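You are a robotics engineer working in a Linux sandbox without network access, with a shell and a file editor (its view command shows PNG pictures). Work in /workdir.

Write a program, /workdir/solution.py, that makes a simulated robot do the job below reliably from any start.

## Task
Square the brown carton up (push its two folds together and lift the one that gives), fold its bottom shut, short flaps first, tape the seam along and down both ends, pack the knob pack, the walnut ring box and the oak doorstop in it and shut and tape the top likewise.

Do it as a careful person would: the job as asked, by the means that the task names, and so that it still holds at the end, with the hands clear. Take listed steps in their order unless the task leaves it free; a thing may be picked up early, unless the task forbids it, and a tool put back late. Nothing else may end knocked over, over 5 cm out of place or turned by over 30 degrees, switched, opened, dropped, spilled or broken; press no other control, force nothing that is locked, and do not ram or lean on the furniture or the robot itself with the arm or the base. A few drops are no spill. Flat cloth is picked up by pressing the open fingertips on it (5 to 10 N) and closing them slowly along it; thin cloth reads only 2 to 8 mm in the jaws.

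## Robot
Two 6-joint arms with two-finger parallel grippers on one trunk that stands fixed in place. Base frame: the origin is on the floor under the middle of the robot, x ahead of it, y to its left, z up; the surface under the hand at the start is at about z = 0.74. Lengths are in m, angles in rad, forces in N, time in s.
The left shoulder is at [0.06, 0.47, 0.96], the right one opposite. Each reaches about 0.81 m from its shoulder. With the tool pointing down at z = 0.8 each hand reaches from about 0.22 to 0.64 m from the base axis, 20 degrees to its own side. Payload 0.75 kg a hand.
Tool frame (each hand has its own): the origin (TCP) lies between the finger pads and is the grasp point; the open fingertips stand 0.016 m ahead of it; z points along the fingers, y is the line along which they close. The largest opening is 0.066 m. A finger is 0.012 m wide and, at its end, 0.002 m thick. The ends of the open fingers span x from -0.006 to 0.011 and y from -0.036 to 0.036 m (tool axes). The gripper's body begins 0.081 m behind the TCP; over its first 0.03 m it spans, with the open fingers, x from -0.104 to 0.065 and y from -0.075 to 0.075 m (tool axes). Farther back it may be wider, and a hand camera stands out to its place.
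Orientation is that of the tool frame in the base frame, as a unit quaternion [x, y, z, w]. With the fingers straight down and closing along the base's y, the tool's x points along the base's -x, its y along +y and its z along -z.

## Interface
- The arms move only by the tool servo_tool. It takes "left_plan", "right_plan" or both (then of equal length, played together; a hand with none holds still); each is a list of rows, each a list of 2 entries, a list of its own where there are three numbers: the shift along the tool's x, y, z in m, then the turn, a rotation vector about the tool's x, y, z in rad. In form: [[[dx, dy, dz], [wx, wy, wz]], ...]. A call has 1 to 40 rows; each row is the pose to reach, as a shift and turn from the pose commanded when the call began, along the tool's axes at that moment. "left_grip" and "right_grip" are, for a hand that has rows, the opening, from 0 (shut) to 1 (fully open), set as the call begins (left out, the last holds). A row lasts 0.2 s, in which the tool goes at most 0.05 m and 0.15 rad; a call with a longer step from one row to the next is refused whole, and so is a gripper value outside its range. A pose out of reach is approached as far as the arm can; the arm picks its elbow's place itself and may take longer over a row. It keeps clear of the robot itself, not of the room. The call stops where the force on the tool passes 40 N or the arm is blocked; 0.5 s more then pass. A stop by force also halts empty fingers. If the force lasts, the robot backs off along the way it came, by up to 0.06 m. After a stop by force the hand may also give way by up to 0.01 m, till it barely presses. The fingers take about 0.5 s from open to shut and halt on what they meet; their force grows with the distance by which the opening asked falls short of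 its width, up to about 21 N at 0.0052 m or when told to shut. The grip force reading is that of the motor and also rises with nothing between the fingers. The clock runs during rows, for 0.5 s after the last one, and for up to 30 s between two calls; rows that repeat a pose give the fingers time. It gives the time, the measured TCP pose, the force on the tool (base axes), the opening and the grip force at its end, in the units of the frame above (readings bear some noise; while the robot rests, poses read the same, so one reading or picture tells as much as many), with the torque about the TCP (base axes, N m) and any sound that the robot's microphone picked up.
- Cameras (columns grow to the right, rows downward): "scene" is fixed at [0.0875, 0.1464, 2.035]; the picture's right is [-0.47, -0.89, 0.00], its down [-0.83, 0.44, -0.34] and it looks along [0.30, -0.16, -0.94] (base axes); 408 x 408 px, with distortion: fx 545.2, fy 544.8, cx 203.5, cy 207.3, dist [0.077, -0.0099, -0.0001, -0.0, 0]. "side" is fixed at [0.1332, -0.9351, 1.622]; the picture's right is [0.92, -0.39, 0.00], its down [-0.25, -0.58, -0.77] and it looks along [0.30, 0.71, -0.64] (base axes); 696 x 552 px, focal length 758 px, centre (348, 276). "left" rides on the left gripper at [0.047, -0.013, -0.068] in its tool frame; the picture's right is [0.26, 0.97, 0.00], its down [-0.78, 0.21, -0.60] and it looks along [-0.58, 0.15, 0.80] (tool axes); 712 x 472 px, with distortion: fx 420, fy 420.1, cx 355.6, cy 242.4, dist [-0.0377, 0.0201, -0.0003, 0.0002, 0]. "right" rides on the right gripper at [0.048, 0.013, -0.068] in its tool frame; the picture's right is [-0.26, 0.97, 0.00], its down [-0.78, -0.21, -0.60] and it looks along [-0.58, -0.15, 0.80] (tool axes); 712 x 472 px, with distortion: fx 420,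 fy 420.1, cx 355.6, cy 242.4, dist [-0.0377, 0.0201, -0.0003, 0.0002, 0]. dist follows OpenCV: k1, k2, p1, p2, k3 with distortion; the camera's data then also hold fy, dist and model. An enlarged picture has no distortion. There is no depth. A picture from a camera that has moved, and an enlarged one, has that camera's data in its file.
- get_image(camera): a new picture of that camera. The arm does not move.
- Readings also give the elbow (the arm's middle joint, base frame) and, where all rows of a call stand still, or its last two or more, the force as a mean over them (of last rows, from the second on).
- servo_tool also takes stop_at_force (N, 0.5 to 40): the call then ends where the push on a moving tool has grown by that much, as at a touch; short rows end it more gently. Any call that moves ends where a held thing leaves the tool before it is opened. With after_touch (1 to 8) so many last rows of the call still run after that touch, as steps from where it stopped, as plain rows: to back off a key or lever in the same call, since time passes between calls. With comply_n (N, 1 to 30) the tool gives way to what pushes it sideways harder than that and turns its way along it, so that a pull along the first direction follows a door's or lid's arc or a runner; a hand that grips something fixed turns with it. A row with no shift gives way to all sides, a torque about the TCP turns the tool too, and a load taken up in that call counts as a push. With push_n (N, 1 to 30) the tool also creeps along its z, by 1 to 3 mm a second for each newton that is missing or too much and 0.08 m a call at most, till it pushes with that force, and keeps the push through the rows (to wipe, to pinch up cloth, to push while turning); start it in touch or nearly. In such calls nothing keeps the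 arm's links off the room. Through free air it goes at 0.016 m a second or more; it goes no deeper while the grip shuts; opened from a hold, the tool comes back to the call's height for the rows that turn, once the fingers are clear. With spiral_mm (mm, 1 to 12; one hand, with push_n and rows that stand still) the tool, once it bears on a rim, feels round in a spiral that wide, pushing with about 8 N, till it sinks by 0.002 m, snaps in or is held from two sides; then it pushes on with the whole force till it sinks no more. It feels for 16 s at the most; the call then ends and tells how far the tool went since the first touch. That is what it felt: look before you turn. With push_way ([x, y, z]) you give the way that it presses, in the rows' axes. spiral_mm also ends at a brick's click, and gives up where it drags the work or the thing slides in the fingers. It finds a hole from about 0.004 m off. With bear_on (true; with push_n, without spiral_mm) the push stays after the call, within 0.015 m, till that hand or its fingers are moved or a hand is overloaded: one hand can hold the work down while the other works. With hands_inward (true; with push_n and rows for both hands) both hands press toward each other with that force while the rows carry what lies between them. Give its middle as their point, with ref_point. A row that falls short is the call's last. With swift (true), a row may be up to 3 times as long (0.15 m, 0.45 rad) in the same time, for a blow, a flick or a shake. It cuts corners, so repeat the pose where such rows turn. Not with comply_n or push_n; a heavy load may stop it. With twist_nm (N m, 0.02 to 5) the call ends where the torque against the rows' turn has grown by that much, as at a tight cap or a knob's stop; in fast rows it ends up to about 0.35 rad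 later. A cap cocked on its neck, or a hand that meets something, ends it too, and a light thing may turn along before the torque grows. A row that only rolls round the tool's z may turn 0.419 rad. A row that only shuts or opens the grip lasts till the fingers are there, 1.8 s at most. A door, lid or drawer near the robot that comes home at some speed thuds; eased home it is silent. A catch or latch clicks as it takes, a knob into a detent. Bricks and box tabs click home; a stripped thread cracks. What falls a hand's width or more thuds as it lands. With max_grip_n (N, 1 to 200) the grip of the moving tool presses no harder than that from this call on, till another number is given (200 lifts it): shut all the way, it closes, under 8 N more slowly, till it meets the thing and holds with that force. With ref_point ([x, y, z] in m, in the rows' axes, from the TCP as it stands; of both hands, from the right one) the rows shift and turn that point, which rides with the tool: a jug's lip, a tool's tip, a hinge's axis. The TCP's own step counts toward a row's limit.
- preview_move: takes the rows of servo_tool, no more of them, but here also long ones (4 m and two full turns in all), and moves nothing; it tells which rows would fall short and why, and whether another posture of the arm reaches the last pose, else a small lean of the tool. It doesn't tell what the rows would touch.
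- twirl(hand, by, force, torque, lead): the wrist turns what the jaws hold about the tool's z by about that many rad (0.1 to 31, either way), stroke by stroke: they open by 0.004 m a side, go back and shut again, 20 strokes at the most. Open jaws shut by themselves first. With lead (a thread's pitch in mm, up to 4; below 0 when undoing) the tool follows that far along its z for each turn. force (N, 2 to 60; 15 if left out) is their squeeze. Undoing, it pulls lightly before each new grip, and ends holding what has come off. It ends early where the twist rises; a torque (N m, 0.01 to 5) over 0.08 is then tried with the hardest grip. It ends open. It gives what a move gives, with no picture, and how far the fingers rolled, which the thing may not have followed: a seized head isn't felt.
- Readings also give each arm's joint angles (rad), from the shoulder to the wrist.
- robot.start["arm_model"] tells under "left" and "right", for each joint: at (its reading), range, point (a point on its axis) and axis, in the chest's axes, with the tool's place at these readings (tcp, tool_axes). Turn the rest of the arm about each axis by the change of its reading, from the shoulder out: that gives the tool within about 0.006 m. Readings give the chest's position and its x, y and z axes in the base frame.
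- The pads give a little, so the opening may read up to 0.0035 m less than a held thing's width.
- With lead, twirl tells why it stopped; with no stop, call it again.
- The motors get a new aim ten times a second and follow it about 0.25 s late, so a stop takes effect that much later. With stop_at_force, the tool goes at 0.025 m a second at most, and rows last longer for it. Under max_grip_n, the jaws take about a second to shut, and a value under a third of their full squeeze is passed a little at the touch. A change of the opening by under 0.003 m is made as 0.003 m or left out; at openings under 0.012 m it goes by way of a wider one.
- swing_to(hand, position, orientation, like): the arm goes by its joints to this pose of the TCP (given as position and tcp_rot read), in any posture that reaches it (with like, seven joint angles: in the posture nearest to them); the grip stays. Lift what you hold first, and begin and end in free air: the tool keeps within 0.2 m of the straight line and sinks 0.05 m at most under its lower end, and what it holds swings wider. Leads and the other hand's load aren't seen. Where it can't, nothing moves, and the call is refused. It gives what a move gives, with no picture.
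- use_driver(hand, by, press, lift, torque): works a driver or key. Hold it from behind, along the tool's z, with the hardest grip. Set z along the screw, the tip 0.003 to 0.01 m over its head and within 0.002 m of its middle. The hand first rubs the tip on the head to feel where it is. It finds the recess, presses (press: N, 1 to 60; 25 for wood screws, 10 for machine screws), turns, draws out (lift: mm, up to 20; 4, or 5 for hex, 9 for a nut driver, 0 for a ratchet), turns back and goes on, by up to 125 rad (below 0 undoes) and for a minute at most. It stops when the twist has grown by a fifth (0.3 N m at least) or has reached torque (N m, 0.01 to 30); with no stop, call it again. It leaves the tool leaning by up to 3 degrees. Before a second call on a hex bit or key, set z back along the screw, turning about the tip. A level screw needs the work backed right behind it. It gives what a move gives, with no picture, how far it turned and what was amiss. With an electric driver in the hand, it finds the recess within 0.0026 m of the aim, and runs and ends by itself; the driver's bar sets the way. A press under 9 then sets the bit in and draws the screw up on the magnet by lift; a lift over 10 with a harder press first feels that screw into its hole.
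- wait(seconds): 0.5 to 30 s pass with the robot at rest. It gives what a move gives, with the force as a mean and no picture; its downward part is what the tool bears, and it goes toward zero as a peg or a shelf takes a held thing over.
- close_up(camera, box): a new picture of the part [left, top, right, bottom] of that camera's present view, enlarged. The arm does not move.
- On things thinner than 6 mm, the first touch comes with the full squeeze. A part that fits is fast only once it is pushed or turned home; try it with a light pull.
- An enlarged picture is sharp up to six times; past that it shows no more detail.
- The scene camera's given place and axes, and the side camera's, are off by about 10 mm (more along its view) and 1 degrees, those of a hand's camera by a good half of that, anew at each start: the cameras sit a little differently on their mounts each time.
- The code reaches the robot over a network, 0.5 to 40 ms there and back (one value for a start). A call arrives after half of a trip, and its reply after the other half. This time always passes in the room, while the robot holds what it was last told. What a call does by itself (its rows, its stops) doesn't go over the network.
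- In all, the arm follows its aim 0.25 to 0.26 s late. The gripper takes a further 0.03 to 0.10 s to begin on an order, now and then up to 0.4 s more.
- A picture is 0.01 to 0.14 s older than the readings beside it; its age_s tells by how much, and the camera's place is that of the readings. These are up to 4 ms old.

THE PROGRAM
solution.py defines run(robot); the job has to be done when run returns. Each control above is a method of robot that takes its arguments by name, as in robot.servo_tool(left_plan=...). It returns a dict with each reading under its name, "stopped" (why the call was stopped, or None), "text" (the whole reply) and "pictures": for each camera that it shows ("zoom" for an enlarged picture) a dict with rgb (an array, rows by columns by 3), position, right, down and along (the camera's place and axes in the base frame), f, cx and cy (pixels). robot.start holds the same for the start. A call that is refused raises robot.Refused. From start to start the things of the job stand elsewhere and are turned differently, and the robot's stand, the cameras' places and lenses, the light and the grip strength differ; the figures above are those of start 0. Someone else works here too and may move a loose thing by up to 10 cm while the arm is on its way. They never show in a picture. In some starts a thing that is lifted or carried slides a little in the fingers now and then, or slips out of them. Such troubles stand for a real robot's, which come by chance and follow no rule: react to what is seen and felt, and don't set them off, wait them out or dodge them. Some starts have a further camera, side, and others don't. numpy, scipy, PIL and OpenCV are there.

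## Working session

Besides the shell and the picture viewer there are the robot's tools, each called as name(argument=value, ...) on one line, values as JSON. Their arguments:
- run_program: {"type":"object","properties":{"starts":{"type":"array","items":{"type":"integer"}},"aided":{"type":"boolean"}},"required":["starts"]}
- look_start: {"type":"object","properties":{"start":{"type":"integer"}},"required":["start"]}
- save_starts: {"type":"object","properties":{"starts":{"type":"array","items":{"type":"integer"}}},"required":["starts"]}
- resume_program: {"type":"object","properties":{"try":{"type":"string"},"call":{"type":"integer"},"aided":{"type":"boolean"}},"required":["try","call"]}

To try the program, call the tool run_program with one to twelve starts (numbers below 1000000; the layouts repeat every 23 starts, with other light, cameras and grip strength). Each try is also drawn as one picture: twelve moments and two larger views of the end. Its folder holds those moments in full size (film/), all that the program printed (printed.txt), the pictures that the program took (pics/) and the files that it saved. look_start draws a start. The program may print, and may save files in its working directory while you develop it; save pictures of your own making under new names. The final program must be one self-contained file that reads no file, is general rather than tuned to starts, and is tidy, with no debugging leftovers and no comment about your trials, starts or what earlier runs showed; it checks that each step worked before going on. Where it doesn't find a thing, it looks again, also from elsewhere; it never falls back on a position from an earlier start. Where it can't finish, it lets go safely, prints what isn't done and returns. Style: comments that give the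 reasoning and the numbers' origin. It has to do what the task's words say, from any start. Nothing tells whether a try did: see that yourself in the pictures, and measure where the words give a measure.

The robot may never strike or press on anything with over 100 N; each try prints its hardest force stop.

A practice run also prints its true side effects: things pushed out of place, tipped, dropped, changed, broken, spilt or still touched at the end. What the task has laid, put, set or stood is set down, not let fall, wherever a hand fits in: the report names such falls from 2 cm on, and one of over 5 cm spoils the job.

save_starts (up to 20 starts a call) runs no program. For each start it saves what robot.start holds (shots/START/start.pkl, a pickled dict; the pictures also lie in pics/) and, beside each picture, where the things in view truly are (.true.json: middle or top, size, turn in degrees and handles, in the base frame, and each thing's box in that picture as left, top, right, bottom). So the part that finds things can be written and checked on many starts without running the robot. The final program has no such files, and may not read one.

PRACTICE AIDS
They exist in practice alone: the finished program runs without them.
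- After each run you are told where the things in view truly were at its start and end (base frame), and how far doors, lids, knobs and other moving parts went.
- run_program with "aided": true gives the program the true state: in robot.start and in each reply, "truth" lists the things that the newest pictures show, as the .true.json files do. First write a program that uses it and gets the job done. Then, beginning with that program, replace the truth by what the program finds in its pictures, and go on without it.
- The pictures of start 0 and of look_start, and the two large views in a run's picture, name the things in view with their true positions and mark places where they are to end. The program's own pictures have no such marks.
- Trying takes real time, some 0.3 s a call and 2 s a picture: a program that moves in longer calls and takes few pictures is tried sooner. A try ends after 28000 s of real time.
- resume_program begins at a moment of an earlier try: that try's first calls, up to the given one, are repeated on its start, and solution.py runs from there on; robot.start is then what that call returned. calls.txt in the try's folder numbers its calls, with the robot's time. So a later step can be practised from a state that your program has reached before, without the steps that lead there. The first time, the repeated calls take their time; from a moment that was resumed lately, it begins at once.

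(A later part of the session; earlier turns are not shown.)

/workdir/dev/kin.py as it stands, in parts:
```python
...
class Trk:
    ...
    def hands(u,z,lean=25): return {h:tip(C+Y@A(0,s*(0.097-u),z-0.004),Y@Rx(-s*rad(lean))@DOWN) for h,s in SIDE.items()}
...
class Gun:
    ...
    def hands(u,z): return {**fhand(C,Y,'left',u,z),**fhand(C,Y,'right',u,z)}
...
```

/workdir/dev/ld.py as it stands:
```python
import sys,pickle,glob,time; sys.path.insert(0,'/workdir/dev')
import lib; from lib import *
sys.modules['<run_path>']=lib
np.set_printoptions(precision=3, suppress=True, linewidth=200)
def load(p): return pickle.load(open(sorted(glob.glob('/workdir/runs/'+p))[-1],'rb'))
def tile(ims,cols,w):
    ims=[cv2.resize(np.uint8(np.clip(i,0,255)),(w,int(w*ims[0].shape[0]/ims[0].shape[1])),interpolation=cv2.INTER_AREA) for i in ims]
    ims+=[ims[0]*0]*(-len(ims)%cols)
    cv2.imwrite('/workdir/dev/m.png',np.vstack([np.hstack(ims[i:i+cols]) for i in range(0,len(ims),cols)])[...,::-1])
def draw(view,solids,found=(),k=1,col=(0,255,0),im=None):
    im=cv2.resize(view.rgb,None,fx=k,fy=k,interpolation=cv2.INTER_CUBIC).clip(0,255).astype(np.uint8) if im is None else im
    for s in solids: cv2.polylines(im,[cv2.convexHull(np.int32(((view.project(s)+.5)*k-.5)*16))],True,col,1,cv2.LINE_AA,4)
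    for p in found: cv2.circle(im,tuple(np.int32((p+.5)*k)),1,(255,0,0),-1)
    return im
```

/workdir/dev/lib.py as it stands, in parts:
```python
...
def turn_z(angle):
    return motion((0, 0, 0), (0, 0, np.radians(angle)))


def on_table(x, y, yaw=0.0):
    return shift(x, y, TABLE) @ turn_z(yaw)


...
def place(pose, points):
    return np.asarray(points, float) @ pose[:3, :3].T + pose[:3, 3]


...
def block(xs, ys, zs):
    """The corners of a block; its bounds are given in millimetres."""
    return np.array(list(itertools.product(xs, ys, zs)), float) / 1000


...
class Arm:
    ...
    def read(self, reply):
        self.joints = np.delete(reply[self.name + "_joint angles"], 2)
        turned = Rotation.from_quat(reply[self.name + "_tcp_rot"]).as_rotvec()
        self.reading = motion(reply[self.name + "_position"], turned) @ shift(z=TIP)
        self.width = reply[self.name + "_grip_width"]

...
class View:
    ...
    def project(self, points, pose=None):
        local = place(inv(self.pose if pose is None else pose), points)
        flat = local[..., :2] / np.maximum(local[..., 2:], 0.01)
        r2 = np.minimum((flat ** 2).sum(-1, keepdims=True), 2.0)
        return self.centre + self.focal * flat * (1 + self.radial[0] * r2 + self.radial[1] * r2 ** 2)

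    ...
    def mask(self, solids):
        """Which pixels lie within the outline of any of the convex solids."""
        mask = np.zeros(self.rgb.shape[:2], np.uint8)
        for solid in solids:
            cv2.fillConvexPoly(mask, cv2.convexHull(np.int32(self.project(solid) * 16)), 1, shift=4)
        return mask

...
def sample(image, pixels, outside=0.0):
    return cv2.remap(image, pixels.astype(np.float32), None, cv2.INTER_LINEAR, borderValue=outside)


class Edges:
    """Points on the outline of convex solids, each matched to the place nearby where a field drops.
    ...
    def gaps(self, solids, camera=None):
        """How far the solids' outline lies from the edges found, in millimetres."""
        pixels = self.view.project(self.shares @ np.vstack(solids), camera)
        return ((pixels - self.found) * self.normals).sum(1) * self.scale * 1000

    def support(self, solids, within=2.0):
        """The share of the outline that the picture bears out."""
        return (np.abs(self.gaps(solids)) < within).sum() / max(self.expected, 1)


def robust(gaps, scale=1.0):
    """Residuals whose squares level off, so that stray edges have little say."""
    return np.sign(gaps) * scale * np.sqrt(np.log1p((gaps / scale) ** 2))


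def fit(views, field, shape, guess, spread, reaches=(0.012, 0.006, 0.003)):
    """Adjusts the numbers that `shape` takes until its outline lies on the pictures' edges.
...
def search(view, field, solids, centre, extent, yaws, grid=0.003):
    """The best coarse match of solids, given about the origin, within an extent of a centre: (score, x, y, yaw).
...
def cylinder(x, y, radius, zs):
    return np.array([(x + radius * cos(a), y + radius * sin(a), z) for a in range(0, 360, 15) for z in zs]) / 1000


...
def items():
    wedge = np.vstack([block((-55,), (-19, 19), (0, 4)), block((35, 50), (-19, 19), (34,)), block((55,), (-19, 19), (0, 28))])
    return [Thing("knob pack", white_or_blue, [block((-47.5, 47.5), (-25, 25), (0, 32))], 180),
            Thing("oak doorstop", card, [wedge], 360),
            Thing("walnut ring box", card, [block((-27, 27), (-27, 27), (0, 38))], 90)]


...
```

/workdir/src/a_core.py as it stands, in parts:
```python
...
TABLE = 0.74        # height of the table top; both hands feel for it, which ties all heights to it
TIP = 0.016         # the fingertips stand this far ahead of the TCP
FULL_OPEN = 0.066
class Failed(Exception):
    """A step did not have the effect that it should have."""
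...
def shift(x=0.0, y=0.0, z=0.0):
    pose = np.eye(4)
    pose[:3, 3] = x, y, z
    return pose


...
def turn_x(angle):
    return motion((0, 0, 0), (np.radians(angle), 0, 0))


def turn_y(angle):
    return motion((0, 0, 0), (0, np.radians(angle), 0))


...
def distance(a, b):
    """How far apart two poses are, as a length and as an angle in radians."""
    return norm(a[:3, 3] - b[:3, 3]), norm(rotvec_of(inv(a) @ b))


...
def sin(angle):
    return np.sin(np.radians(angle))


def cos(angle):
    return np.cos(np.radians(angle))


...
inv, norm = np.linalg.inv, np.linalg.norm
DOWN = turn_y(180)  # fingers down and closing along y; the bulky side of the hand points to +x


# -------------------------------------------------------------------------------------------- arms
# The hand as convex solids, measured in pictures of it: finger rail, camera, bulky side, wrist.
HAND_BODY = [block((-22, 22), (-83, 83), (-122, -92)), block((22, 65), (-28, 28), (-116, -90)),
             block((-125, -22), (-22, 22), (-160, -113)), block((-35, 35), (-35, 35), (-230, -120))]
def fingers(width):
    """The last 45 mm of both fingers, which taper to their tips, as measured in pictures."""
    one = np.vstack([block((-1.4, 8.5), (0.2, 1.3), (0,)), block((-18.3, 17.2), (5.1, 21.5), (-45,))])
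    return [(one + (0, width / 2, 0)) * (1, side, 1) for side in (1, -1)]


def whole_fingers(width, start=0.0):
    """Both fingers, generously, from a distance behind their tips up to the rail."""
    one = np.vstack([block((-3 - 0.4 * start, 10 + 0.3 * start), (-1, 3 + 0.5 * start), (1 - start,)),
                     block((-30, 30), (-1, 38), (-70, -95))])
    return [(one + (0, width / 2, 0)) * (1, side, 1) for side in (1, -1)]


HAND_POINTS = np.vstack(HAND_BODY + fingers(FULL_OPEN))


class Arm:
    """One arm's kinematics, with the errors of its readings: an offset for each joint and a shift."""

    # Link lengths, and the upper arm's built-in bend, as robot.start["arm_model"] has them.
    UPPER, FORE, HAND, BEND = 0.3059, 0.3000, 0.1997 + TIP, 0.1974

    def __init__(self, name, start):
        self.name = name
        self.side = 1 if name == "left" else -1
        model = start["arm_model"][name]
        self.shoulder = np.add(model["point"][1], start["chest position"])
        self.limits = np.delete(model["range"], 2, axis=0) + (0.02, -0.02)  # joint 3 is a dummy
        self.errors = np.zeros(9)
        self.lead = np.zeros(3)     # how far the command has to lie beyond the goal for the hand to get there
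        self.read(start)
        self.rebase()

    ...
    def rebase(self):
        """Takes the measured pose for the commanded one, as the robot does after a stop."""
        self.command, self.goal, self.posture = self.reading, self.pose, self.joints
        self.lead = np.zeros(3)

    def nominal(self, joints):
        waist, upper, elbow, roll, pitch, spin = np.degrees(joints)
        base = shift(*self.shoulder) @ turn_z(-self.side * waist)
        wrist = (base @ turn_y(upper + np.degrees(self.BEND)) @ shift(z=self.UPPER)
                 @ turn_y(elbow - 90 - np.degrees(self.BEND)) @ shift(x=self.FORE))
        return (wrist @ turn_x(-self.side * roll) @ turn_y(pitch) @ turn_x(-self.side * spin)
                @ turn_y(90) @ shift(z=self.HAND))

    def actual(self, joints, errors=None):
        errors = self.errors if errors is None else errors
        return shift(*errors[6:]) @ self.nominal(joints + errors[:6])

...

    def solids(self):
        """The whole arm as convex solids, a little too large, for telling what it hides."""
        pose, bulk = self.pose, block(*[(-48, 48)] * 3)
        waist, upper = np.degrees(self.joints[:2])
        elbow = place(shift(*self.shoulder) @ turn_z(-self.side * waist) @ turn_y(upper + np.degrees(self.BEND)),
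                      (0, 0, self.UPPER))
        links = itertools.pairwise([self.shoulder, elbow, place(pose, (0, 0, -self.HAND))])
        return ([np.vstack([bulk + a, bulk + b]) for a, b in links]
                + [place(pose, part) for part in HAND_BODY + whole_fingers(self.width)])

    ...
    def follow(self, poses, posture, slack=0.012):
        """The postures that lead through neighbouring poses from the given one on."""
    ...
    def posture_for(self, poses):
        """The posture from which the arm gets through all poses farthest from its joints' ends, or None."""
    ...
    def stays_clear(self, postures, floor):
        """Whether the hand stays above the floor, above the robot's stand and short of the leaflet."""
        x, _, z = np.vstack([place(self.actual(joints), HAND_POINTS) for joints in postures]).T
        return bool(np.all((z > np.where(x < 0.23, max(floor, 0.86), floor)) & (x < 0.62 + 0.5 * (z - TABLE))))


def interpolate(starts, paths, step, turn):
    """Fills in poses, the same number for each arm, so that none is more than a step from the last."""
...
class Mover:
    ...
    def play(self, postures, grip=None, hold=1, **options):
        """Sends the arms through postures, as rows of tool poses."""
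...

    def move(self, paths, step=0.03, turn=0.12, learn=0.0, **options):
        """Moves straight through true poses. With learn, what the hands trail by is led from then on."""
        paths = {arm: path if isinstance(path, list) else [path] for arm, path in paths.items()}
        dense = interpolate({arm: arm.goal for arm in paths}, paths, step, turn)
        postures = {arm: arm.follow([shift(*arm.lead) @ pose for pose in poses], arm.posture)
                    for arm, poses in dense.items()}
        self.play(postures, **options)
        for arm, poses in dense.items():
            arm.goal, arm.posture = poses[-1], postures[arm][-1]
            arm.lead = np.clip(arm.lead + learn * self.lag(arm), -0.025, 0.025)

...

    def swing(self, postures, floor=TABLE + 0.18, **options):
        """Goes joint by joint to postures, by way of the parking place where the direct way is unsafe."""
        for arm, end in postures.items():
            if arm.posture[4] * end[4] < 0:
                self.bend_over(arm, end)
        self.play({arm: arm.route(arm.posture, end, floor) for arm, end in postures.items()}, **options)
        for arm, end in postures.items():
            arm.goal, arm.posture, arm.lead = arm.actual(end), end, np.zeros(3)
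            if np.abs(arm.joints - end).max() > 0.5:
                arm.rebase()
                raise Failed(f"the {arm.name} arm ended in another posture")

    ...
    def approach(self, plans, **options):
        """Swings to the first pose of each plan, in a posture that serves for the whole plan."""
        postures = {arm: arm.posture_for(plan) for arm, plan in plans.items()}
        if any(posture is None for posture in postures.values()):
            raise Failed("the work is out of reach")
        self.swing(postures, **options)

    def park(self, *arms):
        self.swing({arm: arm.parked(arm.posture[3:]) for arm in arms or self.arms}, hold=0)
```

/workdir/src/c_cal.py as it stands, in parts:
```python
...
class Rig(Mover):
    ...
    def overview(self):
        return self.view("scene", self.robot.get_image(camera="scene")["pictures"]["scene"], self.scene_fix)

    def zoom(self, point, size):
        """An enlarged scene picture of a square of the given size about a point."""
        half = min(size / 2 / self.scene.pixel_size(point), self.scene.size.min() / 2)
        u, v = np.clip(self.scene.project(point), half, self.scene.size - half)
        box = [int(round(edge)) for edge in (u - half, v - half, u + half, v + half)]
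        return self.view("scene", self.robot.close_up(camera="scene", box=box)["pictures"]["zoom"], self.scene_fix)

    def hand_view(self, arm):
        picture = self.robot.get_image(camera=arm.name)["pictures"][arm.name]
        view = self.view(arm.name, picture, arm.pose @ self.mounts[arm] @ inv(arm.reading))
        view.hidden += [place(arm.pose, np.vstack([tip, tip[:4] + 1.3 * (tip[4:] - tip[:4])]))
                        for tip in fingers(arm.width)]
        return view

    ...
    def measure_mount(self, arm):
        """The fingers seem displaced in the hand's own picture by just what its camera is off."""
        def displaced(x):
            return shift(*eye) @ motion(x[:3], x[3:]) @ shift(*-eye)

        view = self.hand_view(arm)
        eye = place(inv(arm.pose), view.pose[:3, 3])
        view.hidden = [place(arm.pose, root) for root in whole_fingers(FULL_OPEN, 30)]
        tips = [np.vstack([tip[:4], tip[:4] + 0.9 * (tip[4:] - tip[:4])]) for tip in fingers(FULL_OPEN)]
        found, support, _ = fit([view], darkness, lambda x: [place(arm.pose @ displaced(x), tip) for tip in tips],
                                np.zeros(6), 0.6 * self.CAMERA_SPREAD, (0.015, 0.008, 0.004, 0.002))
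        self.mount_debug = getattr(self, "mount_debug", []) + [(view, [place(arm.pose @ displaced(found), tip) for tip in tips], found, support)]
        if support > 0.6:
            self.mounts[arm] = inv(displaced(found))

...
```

View /workdir/dev/m.png

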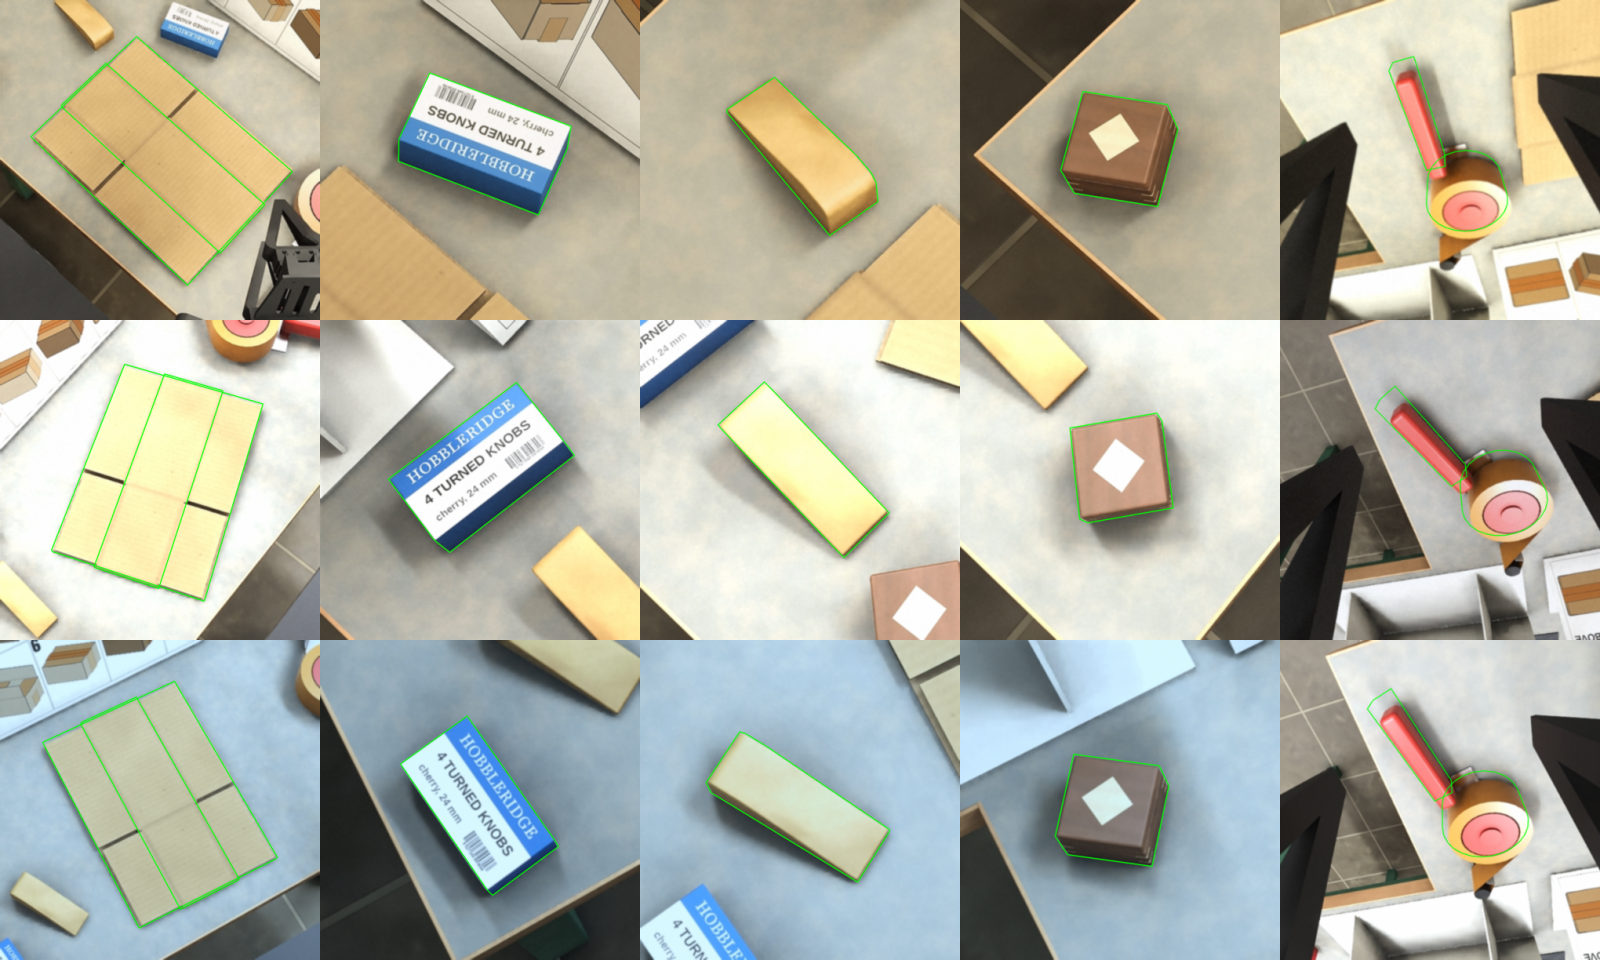

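```bash
cd /workdir; cat > /tmp/c6.py <<'E'
exec(open('/workdir/dev/ld.py').read())
G=[load(f'068_start{s}/rig.pkl') for s in (17,11,0)]
def tru(g,n):
    t=np.r_[g.truth[n]['centre'][:2],g.truth[n]['yaw']]
    if 'carton' in n: t[:2]+=place(turn_z(t[2]),(0.065,0,0))[:2]
    return t
def joint(views,fieldf,shape,P,S,st):
    st=[s.copy() for s in st]; P0=P.copy()
    for reach in (0.012,0.006,0.004,0.003):
        E=[[Edges(v,fieldf(v),[place(on_table(*s),q) for q in shape(P)],reach) for v in vs] for vs,s in zip(views,st)]
        def res(x):
            p=P0+x[:len(P)]*S; r=[x[:len(P)]]
            for k,es in enumerate(E):
                s=x[len(P)+3*k:][:3]*[.01,.01,1]
                r+=[robust(e.gaps([place(on_table(*s),q) for q in shape(p)]),300*reach)/(300*reach) for e in es]
            return np.concatenate(r)
        x=least_squares(res,np.r_[(P-P0)/S,np.concatenate([s/[.01,.01,1] for s in st])],max_nfev=20).x
        P=P0+x[:len(P)]*S; st=[x[len(P)+3*k:][:3]*[.01,.01,1] for k in range(len(st))]
    print(P,[[round(e.support([place(on_table(*s),q) for q in shape(P)]),2) for e in es] for es,s in zip(E,st)]); return P,st
off=[np.array([7,5.4,0])/1e3,np.array([4,-7,0])/1e3,np.array([-2,3,0])/1e3]
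def flat(p): return [block((-p[0],p[0]),(-48,48),(0,p[5])),block((-p[1],p[2]),(-p[3],p[4]),(0,p[5]))]
P,st=joint([[g.hv['brown carton']] for g in G],card,flat,np.array([163,160,160,114,114,8.]),np.array([5,5,5,5,.01,1]),[tru(g,'brown carton')+o for g,o in zip(G,off)])
print([(s-tru(g,'brown carton'))*[1e3,1e3,1] for s,g in zip(st,G)])
def gun(p): return [cylinder(38,p[0],p[1],(p[2],p[3])),np.vstack([block((p[4],p[5]),(-17-p[6],-17+p[6]),(29-p[7]*.6,29+p[7]*.6)),block((p[4],p[5]),(-17-p[6]*.6,-17+p[6]*.6),(29-p[7],29+p[7]))]),
   np.vstack([block((p[8],),(p[9],),(5,53)),block((p[10],),(p[11],),(5,53))])]
V=[[g.hv['r']]+([g.hv['red tape gun']] if k else []) for k,g in enumerate(G)]
P,st=joint(V,lambda v:np.minimum(v.warm,0.6)/0.4,gun,np.array([9,54,5,53,-153,-23,12,14.,80,43,150,-42]),np.array([5,5,3,3,10,10,3,3,5,5,5,5]),[tru(g,'red tape gun')+o for g,o in zip(G,off)])
print([(s-tru(g,'red tape gun'))*[1e3,1e3,1] for s,g in zip(st,G)])
ims=[]
for vs,s in zip(V,st):
    for v in vs:
        im=draw(v,[place(on_table(*s),q) for q in gun(P)+[cylinder(141,-50,12.5,(4,54))]]); ims.append(cv2.resize(im[:,120:592],(408,408)) if im.shape[1]>500 else im)
tile(ims,3,540)
E
python3 /tmp/c6.py
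```

```text
[161.323 157.646 157.596 114.235 114.      9.237] [[np.float64(0.82)], [np.float64(0.95)], [np.float64(0.91)]]
[array([ 6.778,  3.932, -0.013]), array([ 2.505, -6.003, -0.488]), array([1.3  , 3.722, 0.775])]
[   9.297   54.056    1.351   51.594 -151.551  -21.795   11.225   20.75    71.879   34.647  153.636  -44.975] [[np.float64(0.64)], [np.float64(0.73), np.float64(0.75)], [np.float64(0.71), np.float64(0.84)]]
[array([ 9.846, -0.225, -0.138]), array([-0.175, -6.547, -0.771]), array([4.832, 1.125, 0.952])]
```

View /workdir/dev/m.png

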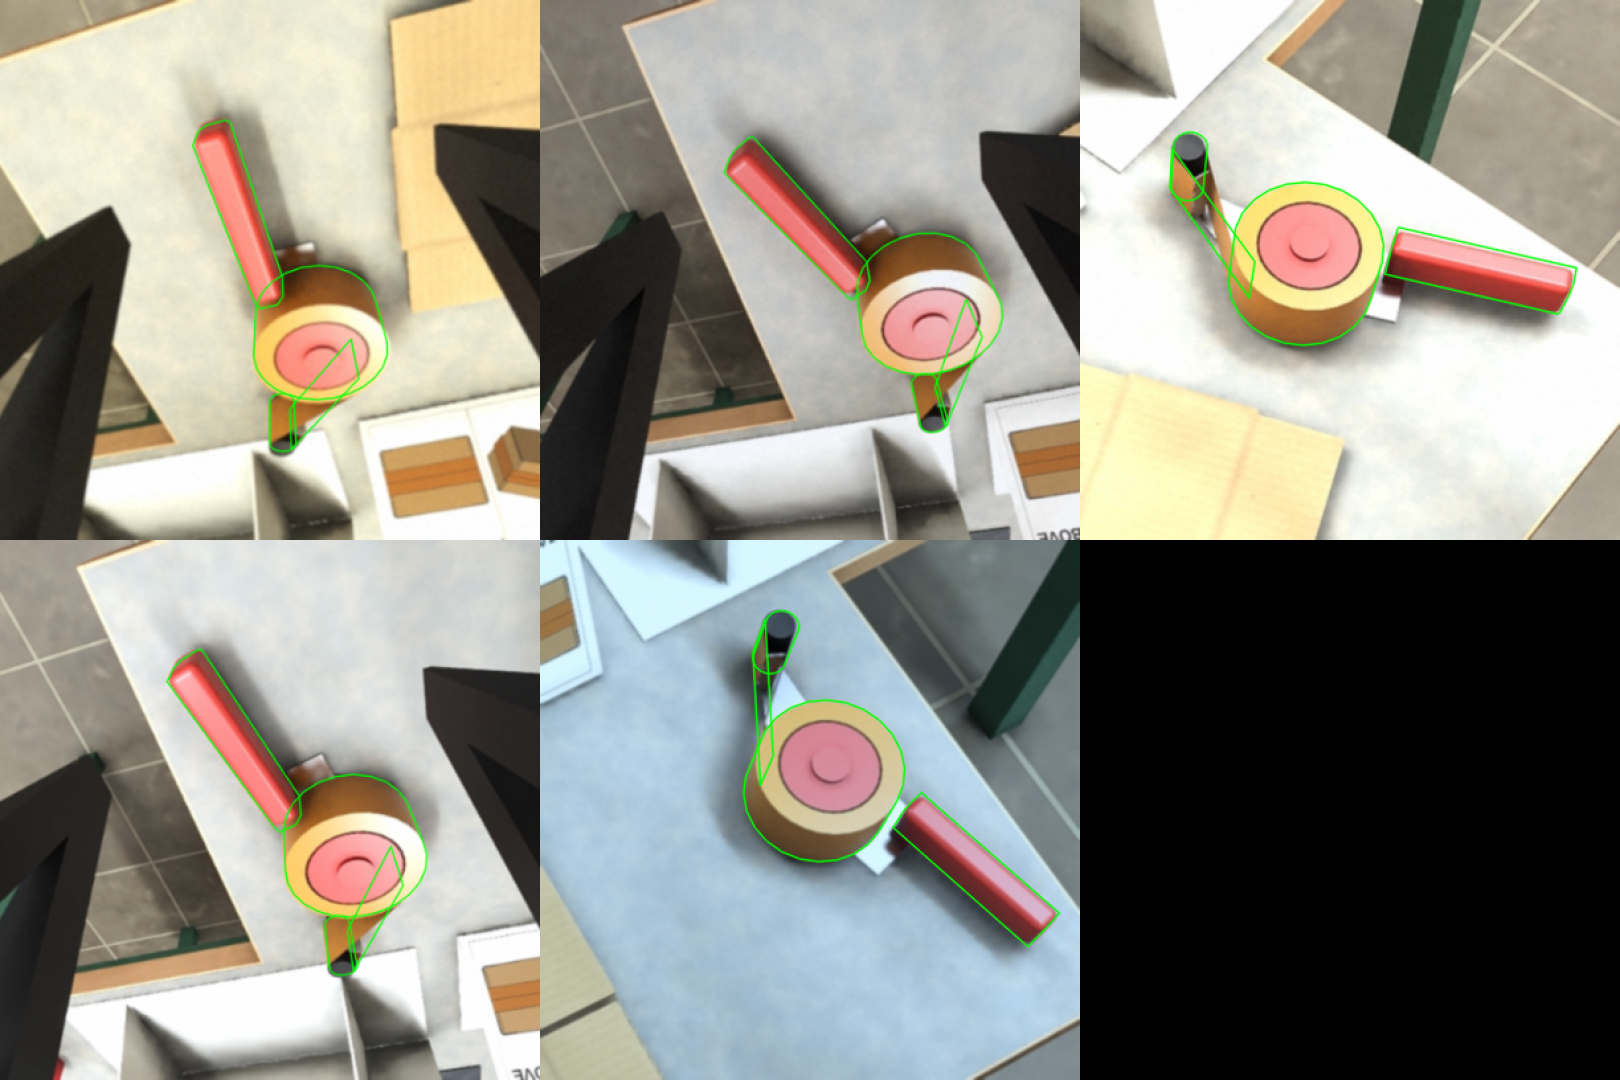

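```bash
cd /workdir; python3 - <<'E'
s=open('src/a_core.py').read()
s=s.replace('''DOWN = turn_y(180)  # fingers down and closing along y; the bulky side of the hand points to +x
''','''DOWN = turn_y(180)  # fingers down and closing along y; the bulky side of the hand points to +x
LEVEL = np.eye(3)[:2]
''')
s=s.replace('''        self.lead = np.zeros(3)     # how far the command has to lie beyond the goal for the hand to get there
''','')
s=s.replace('''        self.command, self.goal, self.posture = self.reading, self.pose, self.joints
        self.lead = np.zeros(3)
''','''        self.command = self.reading
        self.aim_at(self.joints)

    def aim_at(self, posture):
        self.goal, self.posture = self.actual(posture), posture
        self.lead = np.zeros(3)     # how far the command has to lie beyond the goal for the hand to get there
        self.force = np.zeros(3)    # what the fingertips are to push with at the goal

    def leaning(self, lean, roll):
        """The hand's attitude, leaning out to its own side. At a roll of 90 its bulky side is outward, at -90 inward."""
        return turn_x(-self.side * lean) @ turn_z(self.side * roll) @ DOWN
''')
s=s.replace('''    UPPER, FORE, HAND, BEND = 0.3059, 0.3000, 0.1997 + TIP, 0.1974
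''','''    UPPER, FORE, HAND, BEND = 0.3059, 0.3000, 0.1997 + TIP, 0.1974
    STIFFNESS = np.array([72, 225, 220, 95, 140, 30])   # N m per rad, from pushing one hand against the other
''').replace("from pushing one hand against the other","from the joints' lag under known loads")
s=s.replace('''    def solids(self):''','''    def give(self, joints, force):
        """How far the soft joints must be commanded past a posture for the fingertips to push with a force."""
        if not force.any():
            return 0.0
        jacobian = [(self.nominal(joints + step) - self.nominal(joints))[:3, 3] / 1e-5 for step in 1e-5 * np.eye(6)]
        return jacobian @ force / self.STIFFNESS

    def solids(self):''')
old=s[s.index("    def move(self, paths"):s.index("    def swing(")]
s=s.replace(old,'''    def move(self, paths, step=0.03, turn=0.12, push=None, **options):
        """Moves straight through true poses; on the way each hand's push changes to the given one, or to none."""
        paths = {arm: path if isinstance(path, list) else [path] for arm, path in paths.items()}
        dense = interpolate({arm: arm.goal for arm in paths}, paths, step, turn)
        postures = {arm: arm.follow([shift(*arm.lead) @ pose for pose in poses], arm.posture)
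                    for arm, poses in dense.items()}
        forces = {arm: np.linspace(arm.force, (push or {}).get(arm, np.zeros(3)), len(path) + 1)[1:]
                  for arm, path in postures.items()}
        self.play({arm: [joints + arm.give(joints, force) for joints, force in zip(path, forces[arm])]
                   for arm, path in postures.items()}, **options)
        for arm, poses in dense.items():
            arm.goal, arm.posture, arm.force = poses[-1], postures[arm][-1], forces[arm][-1]

    def learn(self, arms, axes=np.eye(3), point=(0, 0, 0), within=0.0):
        """Leads from now on by what the hands' point trails along the axes. Returns the arms that trailed."""
        lags = {arm: axes.T @ axes @ (place(arm.goal, point) - place(arm.pose, point)) for arm in arms}
        trailing = [arm for arm in arms if norm(lags[arm]) > within]
        for arm in trailing:
            arm.lead = np.clip(arm.lead + 0.9 * lags[arm], -0.03, 0.03)
        return trailing

    def settle(self, paths, within=0.002, axes=np.eye(3), point=(0, 0, 0), **options):
        """Moves, then corrects along the given axes until the hands' point is where it should be."""
        self.move(paths, **options)
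        for _ in range(4):
            trailing = self.learn(paths, axes, point, within)
            if not trailing:
                break
            self.stay(trailing)

    def stay(self, arms, **options):
        self.move({arm: arm.goal for arm in arms}, push={arm: arm.force for arm in arms}, **options)

    def grip(self, arms, width):
        self.stay(arms, grip=min(width / FULL_OPEN, 1.0), hold=3)

    def rise(self, arms, height, **options):
        self.move({arm: shift(z=height) @ arm.goal for arm in arms}, **options)

''')
s=s.replace('''            arm.goal, arm.posture, arm.lead = arm.actual(end), end, np.zeros(3)
''','''            arm.aim_at(end)
''')
s=s.replace('''HAND_POINTS = np.vstack(HAND_BODY + fingers(FULL_OPEN))
''','''def hand_at(pose, width):
    return [place(pose, part) for part in HAND_BODY + whole_fingers(width)]


HAND_POINTS = np.vstack(hand_at(np.eye(4), FULL_OPEN))
''')
s=s.replace('''        return ([np.vstack([bulk + a, bulk + b]) for a, b in links]
                + [place(pose, part) for part in HAND_BODY + whole_fingers(self.width)])''','''        return [np.vstack([bulk + a, bulk + b]) for a, b in links] + hand_at(pose, self.width)''')
s=s.replace("block((22, 65), (-28, 28), (-116, -90))","block((22, 65), (-26, 26), (-113, -88))").replace("block((-22, 22), (-83, 83), (-122, -92))","block((-21, 21), (-80, 80), (-122, -95))")
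open('src/a_core.py','w').write(s)
s=open('src/c_cal.py').read()
i=s.index("        self.mount_debug"); j=s.index("\n",i)
s=s[:i]+s[j+1:]
open('src/c_cal.py','w').write(s)
E
cat > src/d_things.py <<'E'


# ------------------------------------------------------------------------------------------ things

# The carton, measured in pictures: half its length and width to the middle of the board, and so on.
HALF_LENGTH, HALF_WIDTH, WALL, FLAP, BOARD = 0.097, 0.067, 0.096, 0.066, 0.0035
HALF_FLAT = 0.1613


def card(view):
    return np.minimum(view.warm, 0.6) / 0.35


def white_or_blue(view):
    return np.clip(view.light, -0.1, 0.25) / 0.35 + np.clip(-view.warm, 0, 0.6) / 0.4


class Thing:
    """Something on the table. Its state is x, y and yaw, followed by whatever else its shape takes."""

    def __init__(self, name, shape, period, state=(0.46, -0.02, 0.0), spread=(), field=card, area=(0.2, 0.3)):
        self.name, self.period, self.field = name, period, field
        self.shape = shape if callable(shape) else lambda: shape
        self.state, self.spread = np.array(state, float), np.r_[0.02, 0.02, 10.0, spread]
        self.home, self.area = np.r_[state[:2], TABLE], area     # where to search: a centre and its extent
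        self.size = 2 * norm(np.vstack(self.shape(*state[3:]))[:, :2], axis=1).max()
        self.seen = False

    @property
    def pose(self):
        return on_table(*self.state[:3])

    @property
    def middle(self):
        return np.vstack(self.solids()).mean(0)

    def solids(self, state=None):
        state = self.state if state is None else state
        return [place(on_table(*state[:3]), solid) for solid in self.shape(*state[3:])]


class Item(Thing):
    """A thing to pack. It is taken across its y; `off_centre` is how far along its x a grip is still safe."""

    def __init__(self, name, solid, period, off_centre, field=card):
        super().__init__(name, [solid], period, field=field)
        self.width, self.height, self.off_centre = np.ptp(solid[:, 1]), solid[:, 2].max(), off_centre

    def grip(self, turn, along, tilt):
        """A hand's pose in the item's frame, with the fingertips 10 mm below its top."""
        return turn_z(turn) @ shift(along, 0, self.height - 0.010) @ turn_y(-tilt) @ DOWN @ shift(x=-0.0035)


def make_items():
    """In the order of packing. The doorstop's +x is its tall end."""
    wedge = np.vstack([block((-55,), (-19, 19), (0, 4)), block((35, 50), (-19, 19), (34,)),
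                       block((55,), (-19, 19), (0, 28))])
    return [Item("knob pack", block((-47.5, 47.5), (-25, 25), (0, 32)), 180, 0.033, white_or_blue),
            Item("oak doorstop", wedge, 360, 0.040),
            Item("walnut ring box", block((-27, 27), (-27, 27), (0, 38)), 90, 0.012)]


def cylinder(x, y, radius, zs):
    return np.array([(x + radius * cos(a), y + radius * sin(a), z) for a in range(0, 360, 15) for z in zs]) / 1000


# The tape gun as it lies, its nose toward +x: the roll, the handle, and the middle of the roller.
GUN_SHAPE = [cylinder(38, 9, 54, (3, 53)),
             np.vstack([block((-152, -22), (-28.5, -5.5), (16, 42)), block((-152, -22), (-24, -10), (9, 49))])]
ROLLER = np.array([0.141, -0.050, 0.029])

# Flat, the carton's x runs from the fold that stays down to the one that gives; +y is its top.
FLAT_SHAPE = [block((-161.3, 161.3), (-48, 48), (0, 9)), block((-157.6, 157.6), (-114, 114), (0, 9))]


def lying_shape(angle):
    """The carton lying on a long wall, with its short walls at an angle to that; the origin is under that wall."""
    base = block((-98.5, 98.5), (-114, 114), (0,))
    return [np.vstack([base, base + (0.134 * cos(angle), 0, 0.134 * sin(angle) + BOARD)])]


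def standing_shape(rim):
    """The standing carton, with x along the seam, as a function of its shear and of its upper flaps' angles.

    A flap stands upright at 0 degrees and is shut at 90.
    """
    def shape(shear, *flaps):
        askew = np.array([[1, 0, 0], [sin(shear), cos(shear), 0], [0, 0, 1]])
        solids = [block((-98.7, 98.7), (-68.7, 68.7), (0, 1000 * rim + 2))]
        for turn, out, half, angle in zip((0, 180, 90, 270), (97, 97, 67, 67), (63, 63, 93, 93), flaps):
            solids.append(place(turn_z(turn) @ shift(out / 1000, 0, rim) @ turn_y(-angle),
                                block((-1.7, 1.7), (-half, half), (0, 1000 * FLAP))))
        return [solid @ askew for solid in solids]
    return shape


class Plan:
    """The table seen from above as a grid of 4 mm cells, for telling what is in the way."""

    CELL, ORIGIN, SHAPE = 0.004, np.array([0.1, -0.7]), (300, 175)

    @classmethod
    def points(cls):
        rows, columns = np.indices(cls.SHAPE)
        return np.dstack([cls.ORIGIN + cls.CELL * np.dstack([columns, rows]), np.full(cls.SHAPE, TABLE)])

    @classmethod
    def covered(cls, solids, below=0.045, margin=0.0):
        """The cells under those parts of convex solids that are lower than `below` over the table."""
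        cells = np.zeros(cls.SHAPE, np.uint8)
        for solid in solids:
            low, high = solid[solid[:, 2] < TABLE + below], solid[solid[:, 2] >= TABLE + below, None]
            if len(low):
                cuts = low + (high - low) * (TABLE + below - low[:, 2:]) / (high[..., 2:] - low[:, 2:])
                outline = (np.vstack([low, *cuts])[:, :2] - cls.ORIGIN) / cls.CELL
                cv2.fillConvexPoly(cells, cv2.convexHull(np.int32(outline * 16)), 1, shift=4)
        return cv2.distanceTransform(1 - cells, cv2.DIST_L2, 3) <= margin / cls.CELL
E
cat > src/e_look.py <<'E'


class Watcher(Rig):
    """Finds the things and keeps track of them."""

    def __init__(self, robot):
        super().__init__(robot)
        self.carton = Thing("carton", FLAT_SHAPE, 180, (0.43, -0.15, 0.0))
        self.gun = Thing("tape gun", GUN_SHAPE, 360, (0.46, -0.46, 0.0), area=(0.13, 0.18))
        self.items = make_items()     # those not yet packed

    def others(self, thing):
        return [solid for other in (self.carton, self.gun, *self.items) if other.seen and other is not thing
                for solid in other.solids()]

    def match(self, thing, views, state):
        """Takes the state that fits the pictures best near a given one, if they bear it out."""
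        for view in views:
            view.hidden = view.hidden + self.others(thing)
        state, support, in_sight = fit(views, thing.field, thing.solids, state, thing.spread)
        self.note(thing, views, state, support, in_sight)
        if support < 0.6 or in_sight < 0.3:
            return False
        thing.state, thing.seen = state, True
        return True

    def note(self, *args):
        pass

    def close_view(self, thing, state):
        return self.zoom(np.vstack(thing.solids(state)).mean(0), 1.15 * thing.size + 0.08)

    def search_in(self, thing, view, centre, extent):
        field = thing.field(view) * (1 - view.mask(self.others(thing)))
        yaws = thing.state[2] + np.arange(-thing.period / 2, thing.period / 2, 5 if thing.size > 0.2 else 10)
        _, *found = search(view, field, thing.shape(*thing.state[3:]), centre, extent, yaws)
        return np.r_[found, thing.state[3:]]

    def find(self, thing):
        """Looks where the thing was, then all over the table from above, then from both hands."""
        if thing.seen and self.match(thing, [self.close_view(thing, thing.state)], thing.state):
            return
        self.park()
        state = self.search_in(thing, self.zoom(thing.home, 0.75), thing.home, thing.area)
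        if self.match(thing, [self.close_view(thing, state)], state):
            return
        outlooks = [(self.left, 0.12), (self.right, -0.12), (self.right, -0.45), (self.right, -0.33)]
        for arm, y in sorted(outlooks, key=lambda outlook: abs(outlook[1] - thing.state[1]))[:3]:
            self.approach({arm: [shift(0.28, y, 1.0) @ DOWN]}, grip=1.0, hold=2)
            view = self.hand_view(arm)
            state = self.search_in(thing, view, np.array([0.46, y, TABLE]), (0.2, 0.2))
            self.park(arm)
            if self.match(thing, [view], state):
                return
        thing.seen = False
        raise Failed(f"the {thing.name} is not to be seen")

    def still_there(self, thing, hands=()):
        """Looks again with the hands in place, since somebody may have moved the thing meanwhile."""
        before = thing.pose
        views = [self.hand_view(arm) for arm in hands] or [self.close_view(thing, thing.state)]
        return self.match(thing, views, thing.state) and np.all(np.less(distance(before, thing.pose), (0.015, 0.2)))

    def close_in(self, thing, plan, hands=(), **options):
        """Brings the hands to the first poses of plan(), which is made anew if the thing has moved."""
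        for _ in range(3):
            self.approach(plan(), hold=2, **options)
            if self.still_there(thing, hands):
                return
            self.park()
            self.find(thing)
        raise Failed(f"the {thing.name} is not where the hands go for it")
E
cat > src/f_items.py <<'E'


# ------------------------------------------------------------------------------------ moving items

PACK_TILT = 24      # lifts the hand's bulky side over the carton's standing flap


class Handler(Watcher):
    """Picks the items up and sets them aside."""

    def survey(self):
        """Finds everything, and which part of the table is there to set things on."""
        for thing in (self.carton, self.gun, *self.items):
            self.find(thing)
        self.park()
        view, points = self.overview(), Plan.points()
        pixels = view.project(points)
        # The floor beyond the table is far darker than any shadow, the stands behind it are whiter.
        light, warm = sample(view.light, pixels, -9.0), sample(view.warm, pixels)
        bare = (light > -0.7) & (light < 0.25) & (np.abs(warm) < 0.2)
        bare |= sample(cv2.dilate(view.mask(self.others(None)), np.ones((7, 7))), pixels) > 0
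        bare = cv2.morphologyEx(np.uint8(bare), cv2.MORPH_CLOSE, np.ones((5, 5)))
        self.table = (cv2.erode(bare, np.ones((3, 3))) > 0) & (np.abs(points[..., 0] - 0.447) < 0.165)

    def reaches(self, arm, pose):
        return arm.posture_for([shift(z=0.06) @ pose, pose]) is not None

    def ways_to_take(self, item, pose, packing):
        """Each (arm, grip, hand pose) by which an item at a pose can be taken, the plainest first."""
        tilts = [(PACK_TILT, 0)] if packing else [(0, 0), (20, 0), (-20, 0), (40, 0), (-40, 0)]
        if not packing:     # leaning sideways as well tips the item a little, but reaches farther
            tilts += [(tilt, lean) for tilt, _ in tilts for lean in (15, -15)]
        along = item.off_centre if packing else 0.03 * (item.period == 360)
        blocked = Plan.covered([solid for solid in self.others(item) if solid[:, 2].max() > TABLE + 0.015], 1.0)
        for (tilt, lean), arm, turn in itertools.product(tilts, self.arms, np.arange(0, 360, min(item.period, 180))):
            if packing and turn and item.period == 360:
                continue
            grip = item.grip(turn, along * (cos(turn) if item.period == 360 else 1), tilt)
            axis = shift(*grip[:3, 3]) @ turn_z(turn)
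            hand = pose @ axis @ turn_x(lean) @ inv(axis) @ grip
            if (self.reaches(arm, hand) and arm.stays_clear([arm.posture_for([hand])], TABLE)
                    and not (Plan.covered(hand_at(hand, item.width + 0.012), 0.04) & blocked).any()):
                yield arm, grip, hand

    def pick(self, item, choose):
        """Takes the item up in the way that choose() names, and returns that way."""
        def plan():
            way[:] = choose()
            return {way[0]: [shift(z=0.06) @ way[2], way[2]]}

        way = []
        self.close_in(item, plan, grip=1.0)
        arm, grip, hand = way[:3]
        return way
E
echo
```

```text
(no output)
```

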